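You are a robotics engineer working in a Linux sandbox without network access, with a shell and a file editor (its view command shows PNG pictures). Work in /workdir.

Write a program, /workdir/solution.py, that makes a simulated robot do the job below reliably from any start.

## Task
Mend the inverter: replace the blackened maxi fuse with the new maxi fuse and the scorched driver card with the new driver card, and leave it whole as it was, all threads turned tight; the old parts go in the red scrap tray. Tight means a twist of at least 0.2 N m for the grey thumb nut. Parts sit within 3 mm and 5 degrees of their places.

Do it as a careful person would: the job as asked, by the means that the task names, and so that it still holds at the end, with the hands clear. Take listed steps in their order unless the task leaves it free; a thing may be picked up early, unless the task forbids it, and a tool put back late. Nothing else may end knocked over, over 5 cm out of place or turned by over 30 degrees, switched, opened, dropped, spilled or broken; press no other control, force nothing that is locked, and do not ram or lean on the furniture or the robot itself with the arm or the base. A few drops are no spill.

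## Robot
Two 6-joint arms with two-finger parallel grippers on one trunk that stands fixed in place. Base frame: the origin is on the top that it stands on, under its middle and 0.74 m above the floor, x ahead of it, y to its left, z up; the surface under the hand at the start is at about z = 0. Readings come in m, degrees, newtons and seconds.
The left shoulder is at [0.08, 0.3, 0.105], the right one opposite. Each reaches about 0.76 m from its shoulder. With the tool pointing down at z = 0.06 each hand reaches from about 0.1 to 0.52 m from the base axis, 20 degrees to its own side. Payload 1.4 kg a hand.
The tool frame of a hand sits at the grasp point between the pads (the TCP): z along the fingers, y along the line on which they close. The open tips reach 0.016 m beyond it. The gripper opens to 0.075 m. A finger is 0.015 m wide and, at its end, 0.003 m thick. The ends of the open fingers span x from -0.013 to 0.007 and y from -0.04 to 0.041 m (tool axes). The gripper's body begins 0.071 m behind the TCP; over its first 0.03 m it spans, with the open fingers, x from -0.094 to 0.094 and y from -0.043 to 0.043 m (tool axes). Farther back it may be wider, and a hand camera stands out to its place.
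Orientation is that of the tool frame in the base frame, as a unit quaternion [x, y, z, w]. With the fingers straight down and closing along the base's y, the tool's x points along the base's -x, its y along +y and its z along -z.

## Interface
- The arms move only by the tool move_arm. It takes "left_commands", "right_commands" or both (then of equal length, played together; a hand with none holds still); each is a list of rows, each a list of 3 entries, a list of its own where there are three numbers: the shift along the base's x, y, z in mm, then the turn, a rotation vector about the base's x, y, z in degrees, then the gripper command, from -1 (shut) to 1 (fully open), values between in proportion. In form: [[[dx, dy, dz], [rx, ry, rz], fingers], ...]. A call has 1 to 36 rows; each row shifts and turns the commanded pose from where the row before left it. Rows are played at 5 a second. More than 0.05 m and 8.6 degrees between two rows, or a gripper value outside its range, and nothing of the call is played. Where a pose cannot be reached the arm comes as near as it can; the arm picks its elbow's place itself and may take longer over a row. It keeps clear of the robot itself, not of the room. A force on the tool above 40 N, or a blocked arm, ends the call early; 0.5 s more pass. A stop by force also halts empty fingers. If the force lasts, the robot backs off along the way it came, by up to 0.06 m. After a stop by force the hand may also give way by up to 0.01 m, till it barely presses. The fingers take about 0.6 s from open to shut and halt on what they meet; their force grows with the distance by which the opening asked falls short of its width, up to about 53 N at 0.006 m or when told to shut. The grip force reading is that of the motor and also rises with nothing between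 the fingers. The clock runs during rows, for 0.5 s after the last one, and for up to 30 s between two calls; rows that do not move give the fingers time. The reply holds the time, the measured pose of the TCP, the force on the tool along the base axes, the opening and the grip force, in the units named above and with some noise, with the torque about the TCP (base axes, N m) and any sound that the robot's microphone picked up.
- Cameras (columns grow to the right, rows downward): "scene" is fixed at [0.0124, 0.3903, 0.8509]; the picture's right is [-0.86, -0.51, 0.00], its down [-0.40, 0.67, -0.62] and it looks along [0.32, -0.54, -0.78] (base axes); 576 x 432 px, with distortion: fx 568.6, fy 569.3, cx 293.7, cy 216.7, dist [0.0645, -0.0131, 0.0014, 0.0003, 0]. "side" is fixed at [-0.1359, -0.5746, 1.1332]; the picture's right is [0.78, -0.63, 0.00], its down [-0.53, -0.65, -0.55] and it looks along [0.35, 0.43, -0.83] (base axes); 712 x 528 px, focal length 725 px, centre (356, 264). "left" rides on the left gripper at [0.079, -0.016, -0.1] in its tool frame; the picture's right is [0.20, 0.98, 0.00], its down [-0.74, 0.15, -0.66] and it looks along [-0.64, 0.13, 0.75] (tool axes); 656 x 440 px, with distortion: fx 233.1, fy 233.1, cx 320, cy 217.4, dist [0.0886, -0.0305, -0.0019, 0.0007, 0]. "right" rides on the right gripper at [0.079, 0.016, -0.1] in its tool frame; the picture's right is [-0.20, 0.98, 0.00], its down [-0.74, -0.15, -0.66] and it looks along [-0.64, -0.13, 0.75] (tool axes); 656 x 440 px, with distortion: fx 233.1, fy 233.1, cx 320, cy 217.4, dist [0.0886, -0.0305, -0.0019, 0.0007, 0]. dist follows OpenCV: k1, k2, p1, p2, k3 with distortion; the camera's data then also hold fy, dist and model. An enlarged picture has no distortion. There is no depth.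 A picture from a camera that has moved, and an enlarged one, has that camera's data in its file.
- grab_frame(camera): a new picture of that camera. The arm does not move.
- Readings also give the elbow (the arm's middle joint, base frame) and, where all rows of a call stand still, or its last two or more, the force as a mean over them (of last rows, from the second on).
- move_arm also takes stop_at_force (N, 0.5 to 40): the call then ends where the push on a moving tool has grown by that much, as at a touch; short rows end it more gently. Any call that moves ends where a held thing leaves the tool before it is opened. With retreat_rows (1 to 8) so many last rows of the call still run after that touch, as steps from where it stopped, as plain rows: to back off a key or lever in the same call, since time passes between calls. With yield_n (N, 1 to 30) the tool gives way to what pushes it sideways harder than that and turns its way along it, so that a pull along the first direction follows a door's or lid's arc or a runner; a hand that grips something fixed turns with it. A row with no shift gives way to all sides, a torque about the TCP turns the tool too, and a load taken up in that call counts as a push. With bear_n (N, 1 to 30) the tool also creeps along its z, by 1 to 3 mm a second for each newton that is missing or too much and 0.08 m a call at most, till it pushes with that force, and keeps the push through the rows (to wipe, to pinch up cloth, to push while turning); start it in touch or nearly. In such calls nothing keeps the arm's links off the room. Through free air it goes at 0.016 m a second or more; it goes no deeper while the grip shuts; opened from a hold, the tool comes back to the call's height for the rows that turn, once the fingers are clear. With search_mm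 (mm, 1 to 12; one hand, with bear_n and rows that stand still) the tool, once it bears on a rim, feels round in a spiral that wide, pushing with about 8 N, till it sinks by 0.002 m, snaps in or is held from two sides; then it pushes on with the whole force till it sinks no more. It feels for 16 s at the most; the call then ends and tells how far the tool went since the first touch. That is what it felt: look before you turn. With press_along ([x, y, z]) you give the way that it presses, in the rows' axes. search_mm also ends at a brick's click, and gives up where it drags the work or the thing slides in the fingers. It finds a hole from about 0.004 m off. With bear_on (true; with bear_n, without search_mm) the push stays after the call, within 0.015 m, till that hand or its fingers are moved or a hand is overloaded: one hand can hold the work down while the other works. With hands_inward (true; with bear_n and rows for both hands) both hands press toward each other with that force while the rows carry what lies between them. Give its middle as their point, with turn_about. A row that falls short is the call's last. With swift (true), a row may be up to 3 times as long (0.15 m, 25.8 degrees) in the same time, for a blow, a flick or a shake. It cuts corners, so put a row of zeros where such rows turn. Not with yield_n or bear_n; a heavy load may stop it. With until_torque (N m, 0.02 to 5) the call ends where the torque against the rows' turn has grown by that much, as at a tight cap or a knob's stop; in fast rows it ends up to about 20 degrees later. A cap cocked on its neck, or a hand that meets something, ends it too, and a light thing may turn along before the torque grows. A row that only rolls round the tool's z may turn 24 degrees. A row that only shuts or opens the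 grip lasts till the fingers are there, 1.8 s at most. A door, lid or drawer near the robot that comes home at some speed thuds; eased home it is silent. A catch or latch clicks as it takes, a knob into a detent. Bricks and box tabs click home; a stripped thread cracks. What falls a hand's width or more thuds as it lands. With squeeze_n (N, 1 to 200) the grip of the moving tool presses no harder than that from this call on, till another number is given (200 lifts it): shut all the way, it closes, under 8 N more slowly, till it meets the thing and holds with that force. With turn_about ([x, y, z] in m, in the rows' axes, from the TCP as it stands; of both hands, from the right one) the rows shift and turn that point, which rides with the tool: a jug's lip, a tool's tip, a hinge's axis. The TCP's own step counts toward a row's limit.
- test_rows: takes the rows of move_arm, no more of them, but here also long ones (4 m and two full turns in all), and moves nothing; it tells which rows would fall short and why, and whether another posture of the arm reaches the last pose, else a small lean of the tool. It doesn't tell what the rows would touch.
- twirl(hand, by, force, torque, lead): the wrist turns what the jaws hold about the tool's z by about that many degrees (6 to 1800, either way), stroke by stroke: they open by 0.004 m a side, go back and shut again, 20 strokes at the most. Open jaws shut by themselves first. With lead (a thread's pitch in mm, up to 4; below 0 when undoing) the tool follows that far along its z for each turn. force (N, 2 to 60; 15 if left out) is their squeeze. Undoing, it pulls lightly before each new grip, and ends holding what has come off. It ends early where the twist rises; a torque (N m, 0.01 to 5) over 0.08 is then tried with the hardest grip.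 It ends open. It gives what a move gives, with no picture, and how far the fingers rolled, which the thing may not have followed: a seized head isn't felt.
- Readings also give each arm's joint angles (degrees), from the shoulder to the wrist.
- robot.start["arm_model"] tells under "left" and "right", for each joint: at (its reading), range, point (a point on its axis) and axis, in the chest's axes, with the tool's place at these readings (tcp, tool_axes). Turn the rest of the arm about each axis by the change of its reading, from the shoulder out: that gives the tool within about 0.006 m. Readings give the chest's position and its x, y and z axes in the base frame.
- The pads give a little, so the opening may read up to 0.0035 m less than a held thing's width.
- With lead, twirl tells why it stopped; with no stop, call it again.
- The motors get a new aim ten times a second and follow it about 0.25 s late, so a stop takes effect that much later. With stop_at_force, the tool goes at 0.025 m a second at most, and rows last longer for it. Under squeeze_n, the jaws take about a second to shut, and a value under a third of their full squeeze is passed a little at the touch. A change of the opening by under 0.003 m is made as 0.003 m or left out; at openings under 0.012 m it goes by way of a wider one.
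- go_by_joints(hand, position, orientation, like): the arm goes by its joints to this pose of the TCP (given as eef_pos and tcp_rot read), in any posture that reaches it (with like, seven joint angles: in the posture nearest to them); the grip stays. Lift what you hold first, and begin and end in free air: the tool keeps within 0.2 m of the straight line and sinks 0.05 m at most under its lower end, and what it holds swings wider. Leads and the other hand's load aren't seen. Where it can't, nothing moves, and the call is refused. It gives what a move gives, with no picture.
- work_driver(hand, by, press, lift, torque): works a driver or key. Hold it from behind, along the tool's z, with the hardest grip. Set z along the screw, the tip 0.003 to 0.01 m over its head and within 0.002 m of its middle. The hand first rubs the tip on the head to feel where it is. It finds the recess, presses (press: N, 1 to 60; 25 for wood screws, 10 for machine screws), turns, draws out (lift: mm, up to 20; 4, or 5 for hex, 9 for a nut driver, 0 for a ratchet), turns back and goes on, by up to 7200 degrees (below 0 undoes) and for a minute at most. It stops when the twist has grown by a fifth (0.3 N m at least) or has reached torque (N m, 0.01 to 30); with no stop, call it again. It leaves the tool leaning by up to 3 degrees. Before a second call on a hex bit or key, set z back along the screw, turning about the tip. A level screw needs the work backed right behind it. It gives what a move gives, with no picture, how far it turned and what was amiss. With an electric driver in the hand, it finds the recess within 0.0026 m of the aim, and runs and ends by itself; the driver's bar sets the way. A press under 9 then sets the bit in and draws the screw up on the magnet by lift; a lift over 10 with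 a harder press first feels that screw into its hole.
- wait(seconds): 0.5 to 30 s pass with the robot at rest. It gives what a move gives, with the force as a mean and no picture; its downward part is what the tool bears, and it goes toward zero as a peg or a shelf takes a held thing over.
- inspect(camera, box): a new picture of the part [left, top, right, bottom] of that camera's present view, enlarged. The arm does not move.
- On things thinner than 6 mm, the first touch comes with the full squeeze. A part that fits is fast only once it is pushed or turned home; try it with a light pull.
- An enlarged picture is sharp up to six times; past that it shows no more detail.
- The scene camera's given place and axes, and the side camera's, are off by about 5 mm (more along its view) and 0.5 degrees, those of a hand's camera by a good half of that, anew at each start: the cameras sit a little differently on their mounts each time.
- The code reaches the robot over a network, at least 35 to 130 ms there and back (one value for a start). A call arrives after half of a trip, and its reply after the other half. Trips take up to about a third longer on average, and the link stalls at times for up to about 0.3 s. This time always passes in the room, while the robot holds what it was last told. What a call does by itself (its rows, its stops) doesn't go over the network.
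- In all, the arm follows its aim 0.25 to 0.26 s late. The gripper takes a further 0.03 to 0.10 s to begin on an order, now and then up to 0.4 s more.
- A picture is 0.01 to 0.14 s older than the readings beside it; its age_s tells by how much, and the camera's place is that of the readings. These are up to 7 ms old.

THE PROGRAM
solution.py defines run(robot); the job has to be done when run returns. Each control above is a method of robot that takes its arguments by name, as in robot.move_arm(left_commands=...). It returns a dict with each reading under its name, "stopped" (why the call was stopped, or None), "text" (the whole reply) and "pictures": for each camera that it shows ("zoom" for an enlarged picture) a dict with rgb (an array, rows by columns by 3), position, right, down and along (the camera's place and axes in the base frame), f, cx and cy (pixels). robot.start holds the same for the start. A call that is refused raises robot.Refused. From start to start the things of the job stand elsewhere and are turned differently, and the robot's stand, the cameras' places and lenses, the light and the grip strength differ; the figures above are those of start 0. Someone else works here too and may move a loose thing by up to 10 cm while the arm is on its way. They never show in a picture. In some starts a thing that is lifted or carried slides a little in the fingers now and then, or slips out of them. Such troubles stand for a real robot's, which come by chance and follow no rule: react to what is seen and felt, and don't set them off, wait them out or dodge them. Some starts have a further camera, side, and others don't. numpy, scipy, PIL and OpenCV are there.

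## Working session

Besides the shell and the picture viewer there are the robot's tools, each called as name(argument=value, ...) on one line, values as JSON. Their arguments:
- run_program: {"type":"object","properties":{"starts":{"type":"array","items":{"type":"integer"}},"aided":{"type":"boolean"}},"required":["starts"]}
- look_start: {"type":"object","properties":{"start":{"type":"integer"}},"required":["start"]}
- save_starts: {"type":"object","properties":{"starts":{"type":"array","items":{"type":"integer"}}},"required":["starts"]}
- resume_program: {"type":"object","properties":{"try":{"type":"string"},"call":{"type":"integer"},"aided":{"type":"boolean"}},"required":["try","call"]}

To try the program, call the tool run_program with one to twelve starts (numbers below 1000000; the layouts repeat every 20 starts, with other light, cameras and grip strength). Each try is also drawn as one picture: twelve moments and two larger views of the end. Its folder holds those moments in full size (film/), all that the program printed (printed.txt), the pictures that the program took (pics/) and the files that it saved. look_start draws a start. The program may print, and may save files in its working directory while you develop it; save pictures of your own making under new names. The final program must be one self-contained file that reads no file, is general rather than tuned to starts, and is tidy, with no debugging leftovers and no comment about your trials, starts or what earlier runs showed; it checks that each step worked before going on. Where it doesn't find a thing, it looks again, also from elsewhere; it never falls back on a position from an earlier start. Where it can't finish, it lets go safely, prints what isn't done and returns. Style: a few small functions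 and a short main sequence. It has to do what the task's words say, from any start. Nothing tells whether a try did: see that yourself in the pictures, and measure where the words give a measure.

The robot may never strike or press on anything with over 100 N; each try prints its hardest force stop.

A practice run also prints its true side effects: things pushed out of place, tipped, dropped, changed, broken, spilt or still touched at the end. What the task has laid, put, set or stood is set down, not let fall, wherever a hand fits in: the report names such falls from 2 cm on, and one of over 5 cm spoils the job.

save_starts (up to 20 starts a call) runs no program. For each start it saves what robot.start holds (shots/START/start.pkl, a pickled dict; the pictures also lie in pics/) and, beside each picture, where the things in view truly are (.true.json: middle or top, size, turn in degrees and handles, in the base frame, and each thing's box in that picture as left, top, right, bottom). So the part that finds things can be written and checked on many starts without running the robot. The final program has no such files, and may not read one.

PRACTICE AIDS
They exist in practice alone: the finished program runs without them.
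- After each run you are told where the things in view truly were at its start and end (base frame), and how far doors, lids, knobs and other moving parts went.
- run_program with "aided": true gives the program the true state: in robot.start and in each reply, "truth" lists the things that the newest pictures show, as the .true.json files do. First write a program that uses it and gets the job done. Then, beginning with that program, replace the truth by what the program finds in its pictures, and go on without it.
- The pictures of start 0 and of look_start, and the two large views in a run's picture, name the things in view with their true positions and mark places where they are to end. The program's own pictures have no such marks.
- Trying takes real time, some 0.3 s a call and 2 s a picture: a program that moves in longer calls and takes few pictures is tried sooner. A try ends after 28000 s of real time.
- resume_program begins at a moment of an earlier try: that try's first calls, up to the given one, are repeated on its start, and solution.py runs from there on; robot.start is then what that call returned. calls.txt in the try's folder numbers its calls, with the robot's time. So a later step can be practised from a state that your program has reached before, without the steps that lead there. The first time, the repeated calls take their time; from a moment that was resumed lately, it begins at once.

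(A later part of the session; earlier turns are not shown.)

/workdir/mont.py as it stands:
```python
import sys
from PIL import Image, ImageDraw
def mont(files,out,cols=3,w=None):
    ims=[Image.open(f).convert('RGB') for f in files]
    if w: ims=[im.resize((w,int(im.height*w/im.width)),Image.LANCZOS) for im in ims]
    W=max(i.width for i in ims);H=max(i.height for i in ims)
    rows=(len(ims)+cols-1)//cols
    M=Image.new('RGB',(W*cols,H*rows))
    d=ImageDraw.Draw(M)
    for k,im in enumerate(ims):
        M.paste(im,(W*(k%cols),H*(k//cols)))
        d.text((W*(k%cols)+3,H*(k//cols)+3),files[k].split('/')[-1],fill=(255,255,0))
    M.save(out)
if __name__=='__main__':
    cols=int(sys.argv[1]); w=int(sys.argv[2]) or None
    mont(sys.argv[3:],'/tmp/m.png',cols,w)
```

View /tmp/m.png

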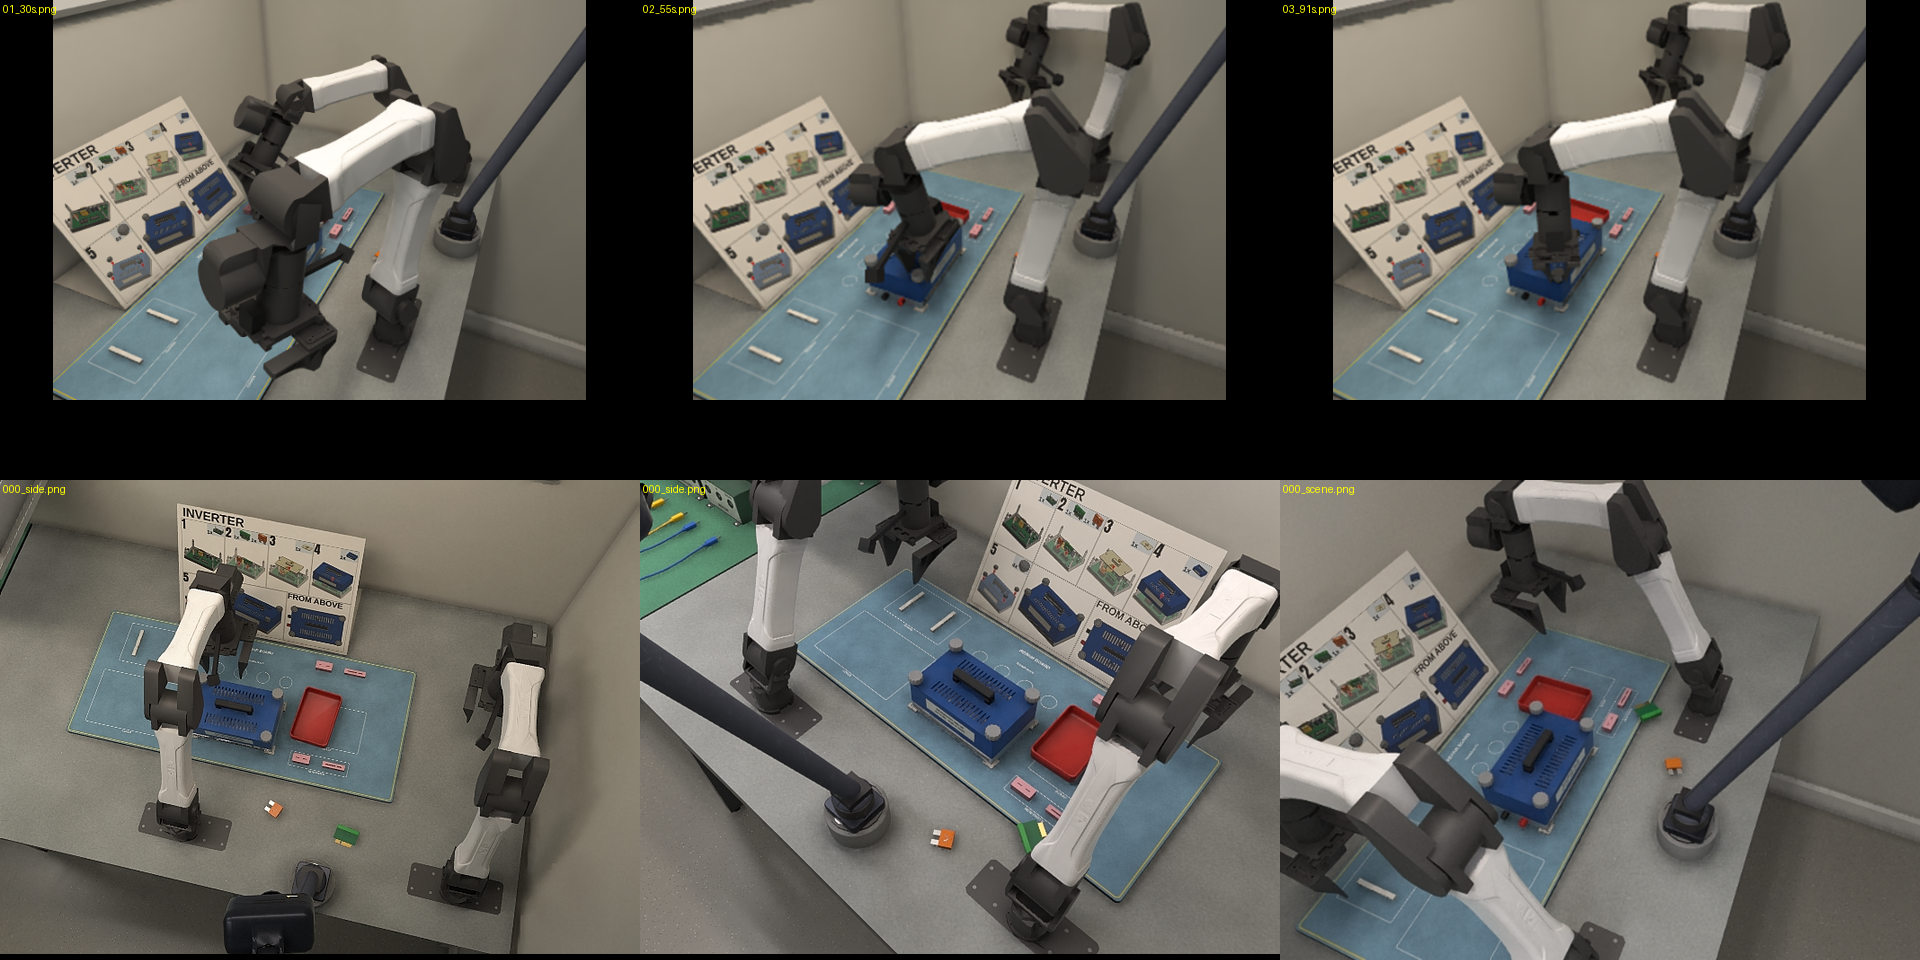

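```bash
cd /workdir; sed -n 328,396p dev/core.py; cat dev/things.py
```

```text
def block(x, y, top, bottom, radius=0., bevel=0.):
    """Points on an upright block with half sides x and y, its corners rounded and its rims bevelled."""
    return np.array([(a * (x - radius + (radius - inset) * np.cos(angle)), b * (y - radius + (radius - inset) * np.sin(angle)), z)
                     for z, inset in {(top, bevel), (top - bevel, 0), (bottom + bevel, 0), (bottom, bevel)}
                     for a in (-1, 1) for b in (-1, 1) for angle in np.linspace(0, np.pi / 2, 4 if radius else 1)])


def box(middle, half, top):
    return Solid(block(*half, top, -100) + (*middle[:2], 0))


class Rod:
    def __init__(self, ends, radius):
        self.start, self.axis, self.radius = ends[0], ends[1] - ends[0], radius

    def distance(self, points):
        along = np.clip((points - self.start) @ self.axis / (self.axis @ self.axis), 0, 1)
        return norm(points - self.start - along[:, None] * self.axis, axis=1) - self.radius


def finger(width, side, levels):
    """Points on a finger at some levels along the tool's z."""
    points = []
    for z in levels:
        back, thick = np.interp(-z, [-16, 30, 45, 49], [4, 51, 74, 95]), np.interp(-z, [-16, 8, 55], [3, 6, 21])
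        points += [(x, side * (width / 2 + y), z) for x in np.linspace(-back, 7, 2 + int(back / 12)) for y in (0, thick)]
    return np.array(points)


@functools.lru_cache
def hand_shape(width):
    """Points on each finger, the body, the camera, its stalk and the motor, in the tool's frame."""
    def grid(*axes):
        return np.array(list(itertools.product(*axes)), float)

    return [*(finger(width, side, np.r_[16:-50:-8.125, -63]) for side in (-1, 1)),
            grid((-94, -69, -44, -18, 7), (-43, -22, 0, 22, 43), (-66, -88)), grid((66, 98), (-30, 0, 30), (-126, -94)),
            grid(range(-10, 70, 12), (-5, 5), (-120, -112)), grid((-90, -44, -14), (-30, 0, 30), range(-112, -240, -28))]

# ---------------------------------------------------------------- a hand


class Failed(Exception):
    """A step that did not work."""


class Hand:
    """One arm, moved by true poses in the inverter's frame.

    The motors' readings are mapped to true poses by a Kalman filter that each picture of the board updates. Its
    state is the joints' offsets, a twist at the foot, a twist at the tool, and a local twist that fades with travel.
    """
    SPREAD = np.r_[[2.5] * 6, 10, 10, 5, 1, 1, 1.5, 3, 3, 4, .5, .5, .5, 1.2, 1.2, 1.2, .25, .25, .25]

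    def __init__(self, robot, name):
        self.robot, self.name, self.side = robot, name, 1 if name == 'right' else -1
        self.foot = pose((60, -300 * self.side, 105))
        self.placed, self.other, self.load, self.held = self.foot, None, None, None
        self.errors, self.doubt = np.zeros(24), np.diag(self.SPREAD ** 2)
        self.band, self.slack, self.grip, self.q = DEAD_BAND, np.zeros(6), 1., None
        self.read(robot.start)
        self.command = self.q
        self.lens = Picture(robot.start['pictures'][name])
        self.mount = inv(self.foot @ forward(self.side, self.q)) @ self.lens.frame

    def read(self, reply):
        self.reply = reply
        reading = pose(1000 * np.array(reply[self.name + '_eef_pos']),

# ---------------------------------------------------------------- the things


class Thing:
    """A loose thing. Its frame is at the middle of its top, and has the inverter's axes where it belongs.

    body lists the blocks that have its colour, trim the other blocks, and marks the wires of what is drawn on it.
    It comes to rest with one of its tilts about y, and with its middle at height over the ground.
    """

    def __init__(self, name, colour, seat, height, tilts, step, body, trim=(), marks=()):
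        self.name, self.colour, self.seat, self.height, self.tilts = name, colour, pose(seat), height, tilts
        self.body, self.trim = [Solid(points) for points in body], [Solid(points) for points in trim]
        wires = [solid.wires(step) for solid in self.body + self.trim] + [np.c_[mark, 0 * mark] for mark in marks]
        self.wires = np.vstack(wires)
        self.coloured = np.arange(len(self.wires)) < sum(map(len, wires[:len(body)]))
        self.size, self.middle = np.ptp(self.wires[:, :3], axis=0), Z * np.vstack(body)[:, 2].min() / 2
        self.frame = self.seat

    @property
    def place(self):
        return apply(self.frame, self.middle)

    def distance(self, points):
        return np.min([solid.distance(apply(inv(self.frame), points)) for solid in self.body + self.trim], 0)

    def silhouette(self, picture, view, solids=None):
        shape = np.zeros(picture.rgb.shape[:2], np.float32)
        for solid in self.body if solids is None else solids:
            cv2.fillConvexPoly(shape, cv2.convexHull(np.int32(16 * picture.pixels(apply(view, solid.points)))), 1, shift=4)
        return shape

    def visible(self, eye, screens):
        """Which wires show as edges from a point."""
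        points, one, other = self.wires[:, :3], self.wires[:, 6:9], self.wires[:, 9:]
        facing = np.c_[((eye - points) * one).sum(1), ((eye - points) * other).sum(1)] >= 0
        shown = np.where((one * other).sum(1) < .75, facing.any(1), facing[:, 0] != facing[:, 1])
        for solid in (*self.body, *self.trim, *screens):
            shown[shown] = ~solid.hides(points[shown], eye)
        return shown

    def match(self, picture, frame, spread, starts, screens=()):
        """Fit the wires to a picture from several starting poses; returns the best pose and how well it agrees."""
        colour, smooth = blur(self.colour(picture).astype(np.float32), 1), np.log(blur(picture.rgb, 1) + 30)

        def edges(view, reach):
            shown = self.visible(inv(view)[:3, 3], screens)
            pixels, normals, seen = outline(picture, view, self.wires[shown])
            offsets, edges.total = np.arange(-reach, reach + .1, .5), seen.sum()
            across = pixels[:, None] + normals[:, None] * offsets[:, None]
            if reach > 10:
                inner = sample(self.silhouette(picture, view), pixels[:, None] + normals[:, None] * [[-2], [2]])
                side = (inner[:, 1] - inner[:, 0]).round() * self.coloured[shown]
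                profile = np.gradient(sample(colour, across), axis=1) * side[:, None]
            else:
                profile = 2 * np.minimum(norm(np.gradient(sample(smooth, across), axis=1), axis=2), 1)
            offset, strong = peaks(profile, offsets, .06)
            return self.wires[shown][seen & strong, :3], (pixels + normals * offset[:, None])[seen & strong], normals[seen & strong]

        def attempt(start, reaches):
            change, _, count = fit(picture, view, np.diag(np.square(spread)), edges, reaches, 1, untwist(inv(frame) @ start))
            shape = self.silhouette(picture, view @ twist(change))
            stray = (colour * (cv2.dilate(shape, np.ones((31, 31))) - cv2.dilate(shape, None))).sum() / (shape.sum() + 1)
            return frame @ twist(change), count / max(edges.total, 20) - 2 * stray - .003 * ((change / spread) ** 2).sum()

        view = inv(picture.frame) @ frame
        return max((attempt(start, reaches) for start in starts for reaches in ((24, 12, 6, 4, 3), (8, 6, 4, 3))),
                   key=lambda entry: entry[1])

    def track(self, picture, frame, spread, fingers=(), tries=10):
        """The pose at which the thing is seen near an expected one, and how well the picture agrees."""
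        screens, starts = [Solid(apply(inv(frame), points)) for points in fingers], [frame]
        colour = np.pad(self.colour(picture)[::2, ::2].astype(np.float32) - .3, 100)
        for change in np.random.default_rng(0).uniform(-1.5, 1.5, (tries, 6)) * spread:
            away = apply(frame, self.middle) - picture.frame[:3, 3]
            start = shifted(frame @ twist(change * [0, 0, 0, 1, 1, 1]), away * (frame[:3, :3] @ change[:3] @ away) / (away @ away))
            view = inv(picture.frame) @ start
            shape = self.silhouette(picture, view) * (1 - .7 * self.silhouette(picture, view, screens))
            shift = 2 * np.array(cv2.minMaxLoc(cv2.matchTemplate(colour, blur(shape, 3)[::2, ::2], cv2.TM_CCORR))[3]) - 200
            starts.append(shifted(start, picture.frame[:3, :2] @ (shift * apply(view, self.middle)[2] / picture.focal)))
        return self.match(picture, frame, np.array(spread), starts, screens)

    def laid(self, place, yaw, tilt):
        return pose(place, turn(Z * yaw) @ turn(Y * tilt)) @ pose(-self.middle)

    def lying(self, picture, near):
        """The pose at which the thing rests under the patch of its colour near a place, and how well that agrees."""
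        _, labels, stats, centres = cv2.connectedComponentsWithStats(self.colour(picture).astype(np.uint8))
        if len(stats) < 2:
            return self.frame, 0
        area = self.silhouette(picture, inv(picture.frame) @ self.laid(near, 0, self.tilts[0])).sum() + 1
        best = 1 + (abs(np.log(stats[1:, 4] / area)) + norm(centres[1:] - picture.project(near), axis=1) / area ** .5 / 3).argmin()
        patch, middle, found = labels == best, resting(picture, centres[best], self.height), []
        for tilt, first in itertools.product(self.tilts, (0, 180) if self.tilts[0] else (-90,)):
            frame = min((self.laid(middle, yaw, tilt) for yaw in range(first, first + 180, 6)),
                        key=lambda frame: abs(self.silhouette(picture, inv(picture.frame) @ frame) - patch).sum())
            found.append(self.track(picture, frame, [6, 8, 8, 8, 4, 4] if tilt else [15, 15, 6, 3, 3, 6], tries=3))
        frame, score = max(found, key=lambda entry: entry[1])
        middle = apply(frame, self.middle)
        return shifted(frame, resting(picture, picture.project(middle), self.height) - middle), score


def ground(place):
    """Height of the board or the table under something that lies at a place."""
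    return float(np.interp(max(abs(place[0] - 50) - 165, abs(place[1]) - 385), [0, 20], [8, 0]))


def resting(picture, pixel, height):
    """The point at a pixel that lies a height above the ground."""
    return picture.on_level(pixel, ground(picture.on_level(pixel, height + 4)[0]) + height)[0]


def hue(low, high, least):
    return lambda picture: tinted(picture, (low, high), least)


def grey(picture):
    mask = ~tinted(picture, (0, 360), .17) & (picture.rgb.max(2) > 55)
    width = 2 * int(picture.focal[0] / 120) + 3
    return cv2.morphologyEx(mask.astype(np.uint8), cv2.MORPH_OPEN, np.ones((width, width), np.uint8))


def prism(radius, top, bottom):
    return np.vstack([circle((0, 0, z), radius, 20)[:, :3] for z in (top, bottom)])


def maxi_fuse(name, colour):
    return Thing(name, colour, (-23.5, 30, 54), 4.4, [-90], 1, [block(4.45, 14.6, 0, -2.9), block(4.05, 14.25, -1, -21.6)],
                 [block(.4, 4.1, -21, -34.1) + y * Y for y in (-8.3, 8.3)],
                 [rectangle(-1.2, 1.2, y - 1.5, y + 1.5, 0, .8) for y in (-10.5, 10.5)])


def driver_card(name, colour):
    return Thing(name, colour, (-21.5, -24, 61), 4.2, [-80, 80], 1, [block(6, 25, 0, -9, 1.8, .9), block(.85, 25, -8, -32)],
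                 [block(.8, half, -31, -39.8) + y * Y for y, half in ((-13, 5), (7, 11))])


STUDS = [(x, y) for y in (86, -86) for x in (-51, 51)]
PINS = [(0, -62), (0, 62)]
FUSE, OLD_FUSE = maxi_fuse('new fuse', hue(10, 40, .25)), maxi_fuse('old fuse', hue(-20, 35, .2))
CARD, OLD_CARD = driver_card('new card', hue(95, 165, .33)), driver_card('old card', hue(0, 70, .3))
COVER = Thing('cover', hue(205, 240, .58), (0, 0, 104), 37, [0], 3, [block(60, 95, -24, -74, 3)], [block(8, 43, 0, -10)],
              [circle((*stud, -24), 3.5, 12) for stud in STUDS])
GUARD = Thing('guard', hue(25, 70, .12), (0, 0, 75), 18, [0], 2, [block(44, 70, -9, -12, 6), block(7, 21, 0, -10, 3)], [],
              [circle((*pin, -9), 2.8, 12) for pin in PINS])
NUTS = [Thing('nut', grey, (*stud, 97), 15.5, [0], 1, [prism(12.4, 0, -3)], [prism(12.8, -2, -10), prism(6, -9, -17)]) for stud in STUDS]
TRAY = Thing('tray', hue(-15, 12, .5), (0, 0, -99), 12.5, [0], 3, [block(65, 45, 0, -25, 12)])
THINGS = [FUSE, CARD, OLD_FUSE, OLD_CARD, COVER, GUARD, TRAY, *NUTS]
```

```bash
cd /workdir; cat dev/job.py; cat dev/dbg.py; cat dev/off.py dev/dl.py
```

```text
GROUND = [box((0, 0), (900, 900), -7), box((50, 0), (162, 382), 2), box((330, 0), (90, 300), 99)]
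FIXTURES = ([box((x, y), half, 22) for x in (-62, 177) for y, half in ((-165, (9, 19)), (-240, (5, 25)))]
            + [box((138, 245), (35, 50), 20), box((0, 5), (63, 104), 32), box((27, 0), (22, 75), 52)]
            + [box(pin, (4, 4), 72) for pin in PINS])
PILLARS = [box(stud, (4, 4), 87) for stud in STUDS]
PARKING = {COVER: (-12, 245, 82), GUARD: (138, 245, 32)}


def obstacles(*apart):
    return [thing for thing in GROUND + FIXTURES + PILLARS + THINGS if thing not in apart]

# ---------------------------------------------------------------- looking


def withdraw(hand):
    """Park an arm at its own side."""
    frame = hand.base @ tool((150, -500 * hand.side, 150), -65 * hand.side, 10)
    if norm(hand.place - frame[:3, 3]) > 40:
        hand.travel(frame)


def see(hand, thing, spread, tries=8):
    """Look closely for a thing near the pose that it is thought to have, and correct that pose."""
    picture = hand.zoom(thing.place, .5 * norm(thing.size) + 2.5 * max(spread[:3]))
    frame, score = thing.track(picture, thing.frame, spread, hand.fingers() + hand.other.fingers(), tries)
    if score > .3:
        thing.frame = frame
        if hand.load is thing:
            hand.held = inv(hand.true()) @ frame
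    return score > .3


def hover(hand, place):
    """Look down on a place, with the board in view if that can be."""
    toward = heading(np.array([110, np.clip(place[1], -250, 250), 0]) - place)
    options = [(abs(wrap(yaw - toward)) / 30 + height / 25, 75, [hand.eased(tool((*place[:2], level), yaw)) for level in (height, SAFE)])
               for yaw in hand.bearing(place) + np.arange(-100, 101, 20) for height in (place[2] + 70, place[2] + 100, SAFE + 20)]
    hand.opening(75)
    hand.travel(hand.choose(options, obstacles(), 20)[1][0])
    return hand.locate()


def views(hand):
    """Pictures of the table: from the hand where it is, from the fixed cameras, and from the hand at other places."""
    yield hand.picture()
    for name in ('scene', 'side'):
        if name in hand.robot.start['pictures']:
            picture = Picture(hand.robot.grab_frame(camera=name)['pictures'][name])
            picture.frame = hand.base @ picture.frame
            yield picture
    for x, y in ((330, -200), (200, -60), (130, -480), (300, -420)):
        place = apply(hand.base, (x, y * hand.side, 170))
        hand.travel(tool(place, hand.bearing(place)))
        yield hand.locate()


def sightings(hand, thing):
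    """Places where a thing may lie: where it was last, then wherever a patch of its colour and size shows."""
    if thing.place[2] > -20:
        yield thing.place
    area = np.prod(np.sort(thing.size)[1:])
    for picture in views(hand):
        for rim in patches(picture, thing.colour(picture), thing.height + 6):
            place = np.r_[rim.mean(0), thing.height + 6]
            if .12 < cv2.contourArea(rim) / area < 2.5 and place[0] < 225 and hand.room(hand.eased(tool(place, hand.bearing(place)))) > 0:
                yield place


def find(hand, thing):
    """Find how a loose thing lies."""
    tried = []
    for place in sightings(hand, thing):
        if all(norm(place - other) > 25 for other in tried) and len(tried) < 10:
            tried.append(place)
            hover(hand, place)
            frame, score = thing.lying(hand.zoom(place, .5 * norm(thing.size) + 22), place)
            if score > .4:
                thing.frame = frame
                return
    raise Failed(f'the {thing.name} is not to be seen')

# ---------------------------------------------------------------- taking and setting down


def close_on(hand, thing, width, opening=0):
    hand.jaws(opening)
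    if abs(hand.width - width + .8) > 2.5:
        raise Failed(f'the fingers have missed the {thing.name}')
    hand.load, hand.held, hand.span = thing, inv(hand.true()) @ thing.frame, hand.width


def release(hand, by=18):
    hand.load = None
    hand.jaws(hand.width + by)


def check_load(hand):
    if hand.width < hand.span - 2.5:
        thing, hand.load = hand.load, None
        thing.frame = shifted(thing.frame, Z * (thing.height + 8 - thing.place[2]))
        raise Failed(f'the {thing.name} has slipped from the fingers')


def reach_for(hand, thing, grip, opening, back=30.):
    """Bring the open fingers round a thing, after looking from close by that it is still there."""
    hand.opening(opening)
    hand.travel(shifted(grip, Z * back))
    hand.locate()
    before, middle = thing.frame, thing.place
    if not see(hand, thing, [5, 5, 5, 3, 3, 3]) or norm(thing.place - middle) > 15:
        thing.frame = before
        return False
    yaw = angles(thing.frame[:3, :3] @ before[:3, :3].T)[2] * (thing not in NUTS)
    grip = pose(thing.place, turn(Z * yaw)) @ shifted(grip, -middle)
    hand.glide(shifted(grip, Z * 18))
    hand.settle(shifted(grip, Z * 18), 1, 1.2)
    hand.glide(grip, 5)
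    hand.settle(grip, 1.2, 2)
    return True


def take(hand, thing, grips):
    """Grip a loose thing. grips(thing) gives the ways to do so, as (cost, opening, poses, width)."""
    for _ in range(4):
        opening, (grip, *_), width = hand.choose(grips(thing), obstacles(thing), 6)
        if reach_for(hand, thing, grip, opening):
            return close_on(hand, thing, width)
        find(hand, thing)
    raise Failed(f'the {thing.name} does not stay in its place')


def carry(hand, frame, over):
    """Carry the load to a height over a pose, then look where the hand is and how the load sits in it."""
    height = max(SAFE, 105 + hand.place[2] - apply(hand.load.frame, hand.load.wires[:, :3])[:, 2].min())
    hand.travel(shifted(frame, Z * over) @ inv(hand.held), height)
    check_load(hand)
    hand.locate()
    see(hand, hand.load, [3, 3, 3, 3, 3, 3], 4)


def set_down(hand, frame):
    carry(hand, frame, 16)
    target = hand.eased(frame @ inv(hand.held))
    hand.settle(shifted(target, Z * 16), 2, 2)
    hand.glide(shifted(target, -Z * 2), 4)
    check_load(hand)
    hand.load.frame = shifted(frame, (hand.load.place - apply(frame, hand.load.middle)) * (X + Y))
    release(hand)
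    hand.rise(SAFE)

# ---------------------------------------------------------------- the nuts


def on_knob(top, yaw):
    """The tool's pose on a nut. Its lean puts the wrist right above the nut."""
    return tool(top - 5 * Z, yaw, 15) @ pose(-8 * Z)


def headings(hand, top):
    """The headings, from least to greatest, through which the hand can turn a nut."""
    def reach(sense):
        return list(itertools.takewhile(lambda yaw: hand.room(on_knob(top, yaw)) > 4, hand.bearing(top) + sense * np.arange(0, 130, 2)))[-1]
    return reach(-1), reach(1)


def stroke(hand, top, start, end, step=21.):
    return [hand.joints(on_knob(top, yaw)) for yaw in np.linspace(start, end, int(abs(end - start) / step) + 2)[1:]]


def nearest(hands, thing):
    hand = min(hands, key=lambda hand: norm(thing.seat[:3, 3] - hand.placed[:3, 3]))
    withdraw(hand.other)
    return hand


def comes_free(hand, path=()):
    """Follow a path and pull lightly; whether the nut comes along."""
    height = hand.place[2]
    hand.push(6 * Z, path, swift=True, rest=1)
    return hand.place[2] > height + 4.5 and hand.squeeze > 8


def free_spot(hand, nut):
    reserved = [box(PARKING[thing], thing.size[:2] / 2 + 25, 60) for thing in PARKING]
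    options = []
    for x, y in itertools.product((118, 150, 90, -92), range(-364, 365, 28)):
        top = np.array((x, y, 25.))
        if min(thing.distance(top) for thing in obstacles(nut, *GROUND) + reserved) > 30:
            options.append((norm(top - (118, nut.seat[1, 3], 25)) / 25, 46, [on_knob(top, hand.bearing(top))], top))
    return hand.choose(options, obstacles(nut, *GROUND), 12)[-1]


def unscrew(hands, nut):
    hand, top = nearest(hands, nut), nut.frame[:3, 3].copy()
    first, last = headings(hand, top)
    hand.opening(44)
    hand.travel(on_knob(top + 40 * Z, (first + last) / 2))
    hand.locate()
    hand.swing(on_knob(top + 24 * Z, first))
    hand.locate()
    hand.settle(on_knob(top + 24 * Z, first), 1.5, 1.5)
    hand.glide(on_knob(top, first), 6)
    for _ in range(20):
        hand.settle(on_knob(top, first), 1.5, 2.5)
        hand.jaws(22)
        if comes_free(hand, stroke(hand, top + .6 * Z, first, last)):
            break
        top[2] = min(top[2] + (last - first) / 360, 103)
        hand.jaws(44)
        hand.follow(stroke(hand, top, last, first), swift=True, rest=1)
    else:
        raise Failed('a nut does not come off')
    nut.frame = hand.true() @ inv(on_knob(0 * Z, 0))
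    close_on(hand, nut, 25.8, 20)
    hand.rise(SAFE)
    spot = free_spot(hand, nut)
    set_down(hand, pose(spot, turn(Z * hand.bearing(spot))))

# ---------------------------------------------------------------- the cover and the guard


def by_handle(thing):
    """Ways to grip the cover or the guard, so that it reaches both its seat and its parking place."""
    width, depth = (16, 0) if thing is COVER else (13.5, 7.5)
    for yaw, pitch in itertools.product((-90, 90), range(0, 41, 5)):
        grip = tool(Z * depth, yaw, pitch)
        frames = [thing.frame, thing.seat, shifted(thing.seat, Z * 68), pose(PARKING[thing]), pose(PARKING[thing] + 60 * Z)]
        yield abs(pitch - 12) / 10, width + 20, [frame @ grip for frame in frames], width


def lift_off(hand, thing):
    withdraw(hand.other)
    take(hand, thing, by_handle)
    hand.glide(shifted(hand.true(), Z * (68 if thing is COVER else 45)), 5)
    set_down(hand, pose(PARKING[thing]))

# ---------------------------------------------------------------- the start


def get_ready(robot):
    """Find the board, and calibrate each hand's camera and joints on it."""
    board, _, count = find_board(Picture(robot.start['pictures']['scene']))
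    left, right = Hand(robot, 'left'), Hand(robot, 'right')
    for hand, other in ((left, right), (right, left)):
        hand.placed, hand.other = inv(board) @ hand.foot, other
    for hand in (left, right):
        for x, y, yaw in ((300, 380, 50), (280, 420, 70), (330, 330, 20), (200, 450, 80)):
            hand.swing(hand.base @ tool((x, -y * hand.side, 130), -yaw * hand.side))
            if hand.calibrate():
                break
        hand.opening(75)
        hand.swing(hand.base @ tool((330, -250 * hand.side, 150), 10 * hand.side))
        hand.locate()
    return left, right


def survey(hand):
    withdraw(hand.other)
    for thing in (TRAY, FUSE, CARD):
        find(hand, thing)


def plan(left, right):
    for thing in (FUSE, CARD):
        thing.frame = TRAY.seat
    return [('look round', survey, right),
            *[('take a nut off', unscrew, (left, right), nut) for nut in NUTS],
            ('take the cover off', lift_off, left, COVER),
            ('take the guard off', lift_off, left, GUARD)]

# ---- development only
import pickle, time, builtins, traceback, glob
np.set_printoptions(precision=1, suppress=True, linewidth=220)
LOG = []; HANDS = {}; MARKS = {}; JOB = {}; DEPTH = [0]
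TRACE = open('trace.txt', 'w', buffering=1)
def print(*a, **k): builtins.print(*a, file=TRACE, **k)
def say(*a): builtins.print(*a); print(*a)
class Spy:
    def __init__(s, robot):
        s._r = robot; s.start = robot.start; s.Refused = robot.Refused; s.n = 0; s.tag = ''; s.last = robot.start
    def __getattr__(s, name):
        def call(**kw):
            try: r = getattr(s._r, name)(**kw)
            except s.Refused as ex: s.n += 1; print(s.n, 'REFUSED', name, str(ex)[:200]); raise
            s.n += 1
            if 'time' in r: s.last = r
            e = {k: v for k, v in r.items() if k != 'pictures'}
            e['pics'] = {c: dict(p, rgb=cv2.imencode('.png', p['rgb'])[1].tobytes()) for c, p in r.get('pictures', {}).items()}
            e.update(call=name, kw=kw, n=s.n, tag=s.tag, hands={k: dict(true=h.true(), mount=h.mount, q=h.q, width=h.width, command=h.command, band=h.band) for k, h in HANDS.items()})
            x = [l for l in r.get('text', '').split('\n') if l and not l.startswith(('time', 'left_', 'right_', 'chest', 'stops so far', 'hardest')) and 'allow a turn' not in l]
            if x and name not in ('grab_frame', 'inspect'): print(s.n, '!!', name, ' | '.join(x)[:260])
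            LOG.append(e)
            return r
        return call
def show(h, note='', target=None):
    T = h.true(); s = f'{h.robot.n} {note} {h.name[0]} p{T[:3,3]}'
    if target is not None: s += f' e{(T[:3,3]-target[:3,3])}{angles(T[:3,:3]@target[:3,:3].T)}'
    print(s, 'F', h.force, 'lag', h.command - h.q, 'w %.1f' % h.width, h.squeeze)
def thing(robot, name): return [t for t in robot.last.get('truth', []) if name in t['name']]
def truth(robot, name):
    return [np.round(1000 * np.array(t.get('centre', t.get('top'))) - JOB['origin'], 1).tolist() + [t['yaw'], t.get('tilt')] for t in thing(robot, name)]
def traced(cls, name, after):
    f = getattr(cls, name)
    def g(s, *a, **k):
        DEPTH[0] += 1
        try: r = f(s, *a, **k)
        finally: DEPTH[0] -= 1
        after(s, r, *a, **k); return r
    setattr(cls, name, g)
traced(Hand, '__init__', lambda h, r, *a: HANDS.update({h.name: h}))
traced(Hand, 'locate', lambda h, r: print(h.robot.n, 'fix', h.name[0], h.count, h.surprise))
traced(Hand, 'calibrate', lambda h, r: print(h.robot.n, 'cal', r, h.cal.round(2).tolist()))
traced(Hand, 'settle', lambda h, r, f, *a, **k: show(h, f'settle {r}', h.eased(f)))
traced(Hand, 'glide', lambda h, r, f, *a, **k: DEPTH[0] or show(h, 'glide', h.eased(f)))
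traced(Hand, 'travel', lambda h, r, f, *a, **k: show(h, 'travel', h.eased(f)))
traced(Hand, 'push', lambda h, r, f, *a, **k: show(h, f'push {np.array(f)}'))
traced(Hand, 'jaws', lambda h, r, w: show(h, f'jaws {w:.0f}'))
traced(Hand, 'choose', lambda h, r, *a, **k: print('chose gap %.1f' % h.gap, r[0], 'yaw %.0f pitch %.0f' % (heading(r[1][0][:3, 1]) - 90, np.degrees(np.arcsin(-r[1][0][2, 0]))), r[1][0][:3, 3], r[2:] if len(r) > 2 and np.ndim(r[2]) < 2 else ''))
def _seen(t, r, picture, f, *a, **k):
    if DEPTH[0]: return
    LOG[-1]['seen'] = (THINGS.index(t), r[0], picture.frame, r[1], f); f = f if np.ndim(f) == 2 else pose(f)
    print(LOG[-1]['n'], 'seen', t.name, '%.2f' % r[1], untwist(r[0]), 'change', apply(r[0], t.middle) - apply(f, t.middle), angles(r[0][:3, :3] @ f[:3, :3].T))
traced(Thing, 'track', _seen); traced(Thing, 'lying', _seen)
def state():
    ix = lambda t: None if t is None else THINGS.index(t)
    return pickle.dumps(({k: {a: (ix(b) if a == 'load' else b) for a, b in h.__dict__.items() if a not in ('robot', 'lens', 'reply', 'other')} for k, h in HANDS.items()},
                         [{a: b for a, b in t.__dict__.items() if a in ('frame', 'seat')} for t in THINGS], JOB))
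def mark(robot, label=''):
    MARKS[robot.n] = state(); print('==== mark', robot.n, label, 't=%.0f' % robot.last['time'])
def dump(robot):
    MARKS[robot.n] = state(); pickle.dump(LOG, open('log.pkl', 'wb')); pickle.dump(MARKS, open('marks.pkl', 'wb'))
def load_state(robot):
    """Find the mark that matches the resumed moment."""
    t = robot.start['time']
    for d in sorted(glob.glob('/workdir/runs/*/marks.pkl'), reverse=True):
        for n, blob in pickle.load(open(d, 'rb')).items():
            try: hs, ths, job = pickle.loads(blob)
            except ValueError: continue
            if all(abs(h['q'] - Hand(robot, k).q).max() < .06 for k, h in hs.items()) and abs(job.get('time', t) - t) < 60:
                say('resumed', d, n); return n, hs, ths, job
def resume(robot):
    n, hs, ths, job = load_state(robot); robot.n = n; JOB.update(job)
    for k in hs:
        h = Hand.__new__(Hand); h.__dict__.update(hs[k]); h.robot = robot; HANDS[k] = h
        h.load = None if h.load is None else THINGS[h.load]
        h.lens = Picture(robot._r.grab_frame(camera=k)['pictures'][k]); robot.n += 1; h.read(robot.start)
    HANDS['left'].other, HANDS['right'].other = HANDS['right'], HANDS['left']
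    return ths
def develop(robot, last=99, extra=None):
    robot = Spy(robot)
    try:
        if robot.start['time'] > 1:
            robot.start = dict(robot.start); pics = {}
            for c in ('left', 'right', 'scene'): pics[c] = robot._r.grab_frame(camera=c)['pictures'][c]
            robot.start['pictures'] = pics
            ths = resume(robot); robot.n += 3; L, R = HANDS['left'], HANDS['right']; steps = plan(L, R)
            for t, d in zip(THINGS, ths): t.__dict__.update(d)
        else:
            L, R = get_ready(robot); steps = plan(L, R); JOB['step'] = 0
            JOB['origin'] = np.round(-L.base[:3, 3] / 25) * 25
        for k in range(JOB['step'], min(last, len(steps))):
            JOB['step'] = k; JOB['time'] = robot.last['time']; mark(robot, f'step {k} {steps[k][0]}')
            (globals().get('attempt') or (lambda hands, f, *a: f(*a)))((L, R), *steps[k][1:])
            JOB['step'] = k + 1
        JOB['time'] = robot.last['time']; mark(robot, 'end')
        if extra: extra(robot, L, R)
        say('done', robot.n, robot.last['time'])
    except Exception as ex:
        print(traceback.format_exc()); say('FAILED step', JOB.get('step'), 'call', robot.n, repr(ex)[:200])
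    finally: JOB['time'] = robot.last['time']; dump(robot)
import sys; sys.path.insert(0,'/workdir/dev')
from core import *
from dl import loadd, save
import pickle, json, glob
def shot(i):
    s=pickle.load(open(f'/workdir/shots/{i}/start.pkl','rb'))
    th={}
    for f in glob.glob(f'/workdir/shots/{i}/pics/*.true.json'):
        for t in json.load(open(f))['things']: th.setdefault(t['name'],t)
    return s,th
def pic(e):
    cam,d=next(iter(e['pics'].items())); p=Picture(d); name=e['kw'].get('camera')
    if name in e['hands']: h=e['hands'][name]; p.frame=h['true']@h['mount']
    return p
def draw(p,pts,col=(0,255,0),im=None,k=1):
    im=cv2.resize(p.rgb.astype(np.uint8),None,fx=k,fy=k,interpolation=cv2.INTER_CUBIC) if im is None else im
    for x,y in (p.project(pts)+.5)*k-.5:
        if abs(x)<5000 and abs(y)<5000: cv2.circle(im,(int(round(x*16)),int(round(y*16))),12,col,-1,cv2.LINE_AA,4)
    return im
def sheet(ims,cols,name='/tmp/m.png',w=None):
    if w: ims=[cv2.resize(i,(w,int(i.shape[0]*w/i.shape[1])),interpolation=cv2.INTER_AREA) for i in ims]
    H=max(i.shape[0] for i in ims);W=max(i.shape[1] for i in ims); M=np.zeros((H*((len(ims)+cols-1)//cols),W*cols,3),np.uint8)
    for k,i in enumerate(ims): M[H*(k//cols):H*(k//cols)+i.shape[0],W*(k%cols):W*(k%cols)+i.shape[1]]=i
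    save(name,M)
def overlay(th,p,frame,fingers=(),k=1,col=(0,255,255),im=None):
    ok=th.visible(apply(inv(frame),p.frame[:3,3]),[Solid(apply(inv(frame),f)) for f in fingers])
    return draw(p,apply(frame,th.wires[ok,:3]),col,im,k)
def fingers_of(h): return [apply(h['true'],finger(h['width'],s,(16,8,-8,-30,-45))) for s in (-1,1)]
def crop(im,p,pt,half,k=1):
    c=(p.project(pt)*k).astype(int); im=np.pad(im,((half,half),(half,half),(0,0))); c=np.clip(c,0,p.size*k); return im[c[1]:c[1]+2*half,c[0]:c[0]+2*half].copy()
import pickle, numpy as np, cv2, glob, sys
sys.path.insert(0,'/workdir/dev')
def load(run):
    d=glob.glob(f'/workdir/runs/{run:03d}_*')[0]
    L=pickle.load(open(d+'/log.pkl','rb'))
    for e in L:
        for p in e.get('pics',{}).values():
            if isinstance(p.get('rgb'),bytes): p['rgb']=cv2.imdecode(np.frombuffer(p['rgb'],np.uint8),1)
    return L
def proj(p,X):
    R=np.array([p['right'],p['down'],p['along']]); U,_,V=np.linalg.svd(R); R=U@V
    c=(X-p['position'])@R.T; x=c[...,0]/c[...,2]; y=c[...,1]/c[...,2]
    if 'dist' in p:
        k1,k2,p1,p2,k3=p['dist']; r=x*x+y*y; k=1+k1*r+k2*r*r
        x,y=x*k+2*p1*x*y+p2*(r+2*x*x),y*k+p1*(r+2*y*y)+2*p2*x*y
    return np.stack([p['f']*x+p['cx'],p.get('fy',p['f'])*y+p['cy']],-1)
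def save(name,rgb): cv2.imwrite(name,np.ascontiguousarray(rgb[...,::-1]))
def loadd(d):
    d=sorted(glob.glob(f'/workdir/runs/{d}*'),key=len)[0]
    L=pickle.load(open(d+'/log.pkl','rb'))
    for e in L:
        for p in e.get('pics',{}).values():
            p['rgb']=cv2.imdecode(np.frombuffer(p['rgb'],np.uint8),1)
    return L
np.set_printoptions(precision=2, suppress=True, linewidth=200)
```

```bash
cd /workdir; ls shots/*/pics/*side.png | tr '\n' ' '; ls runs | tr '\n' ' '; ls runs/019_start1/film runs/019_start19/film; python3 mont.py 3 640 runs/019_start1/film/0[0-2]*.png runs/019_start19/film/0[0-2]*.png
```

```text
shots/0/pics/000_side.png shots/1/pics/000_side.png shots/10/pics/000_side.png shots/11/pics/000_side.png shots/12/pics/000_side.png shots/13/pics/000_side.png shots/14/pics/000_side.png shots/15/pics/000_side.png shots/16/pics/000_side.png shots/17/pics/000_side.png shots/18/pics/000_side.png shots/19/pics/000_side.png shots/2/pics/000_side.png shots/3/pics/000_side.png shots/4/pics/000_side.png shots/5/pics/000_side.png shots/6/pics/000_side.png shots/7/pics/000_side.png shots/8/pics/000_side.png shots/9/pics/000_side.png 002_start9 003_start9 004_start9 005_start12 005_start4 005_start5 006_start4 007_start4 008_start4 009_start4 010_start4 011_start1 011_start12 011_start4 011_start5 012_start1 012_start19 012_start3 012_start4 013_start19 014_start19 015_start20 015_start21 015_start22 015_start26 015_start28 015_start29 015_start30 015_start31 015_start36 015_start38 016_start22 016_start25 016_start31 017_start0 018_start1 019_start1 019_start19 019_start2 019_start3 runs/019_start1/film:
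00_0s.png
01_21s.png
02_50s.png
03_72s.png
04_116s.png
05_147s.png
06_211s.png
07_264s.png
08_365s.png
09_454s.png
10_594s.png
11_629s.png

runs/019_start19/film:
00_0s.png
01_28s.png
02_54s.png
03_90s.png
04_118s.png
05_166s.png
06_211s.png
07_294s.png
08_363s.png
09_504s.png
10_590s.png
11_690s.png
```

```bash
cd /workdir; python3 mont.py 4 500 $(for i in $(seq 0 19); do echo shots/$i/pics/000_side.png; done)
```

```text
(no output)
```

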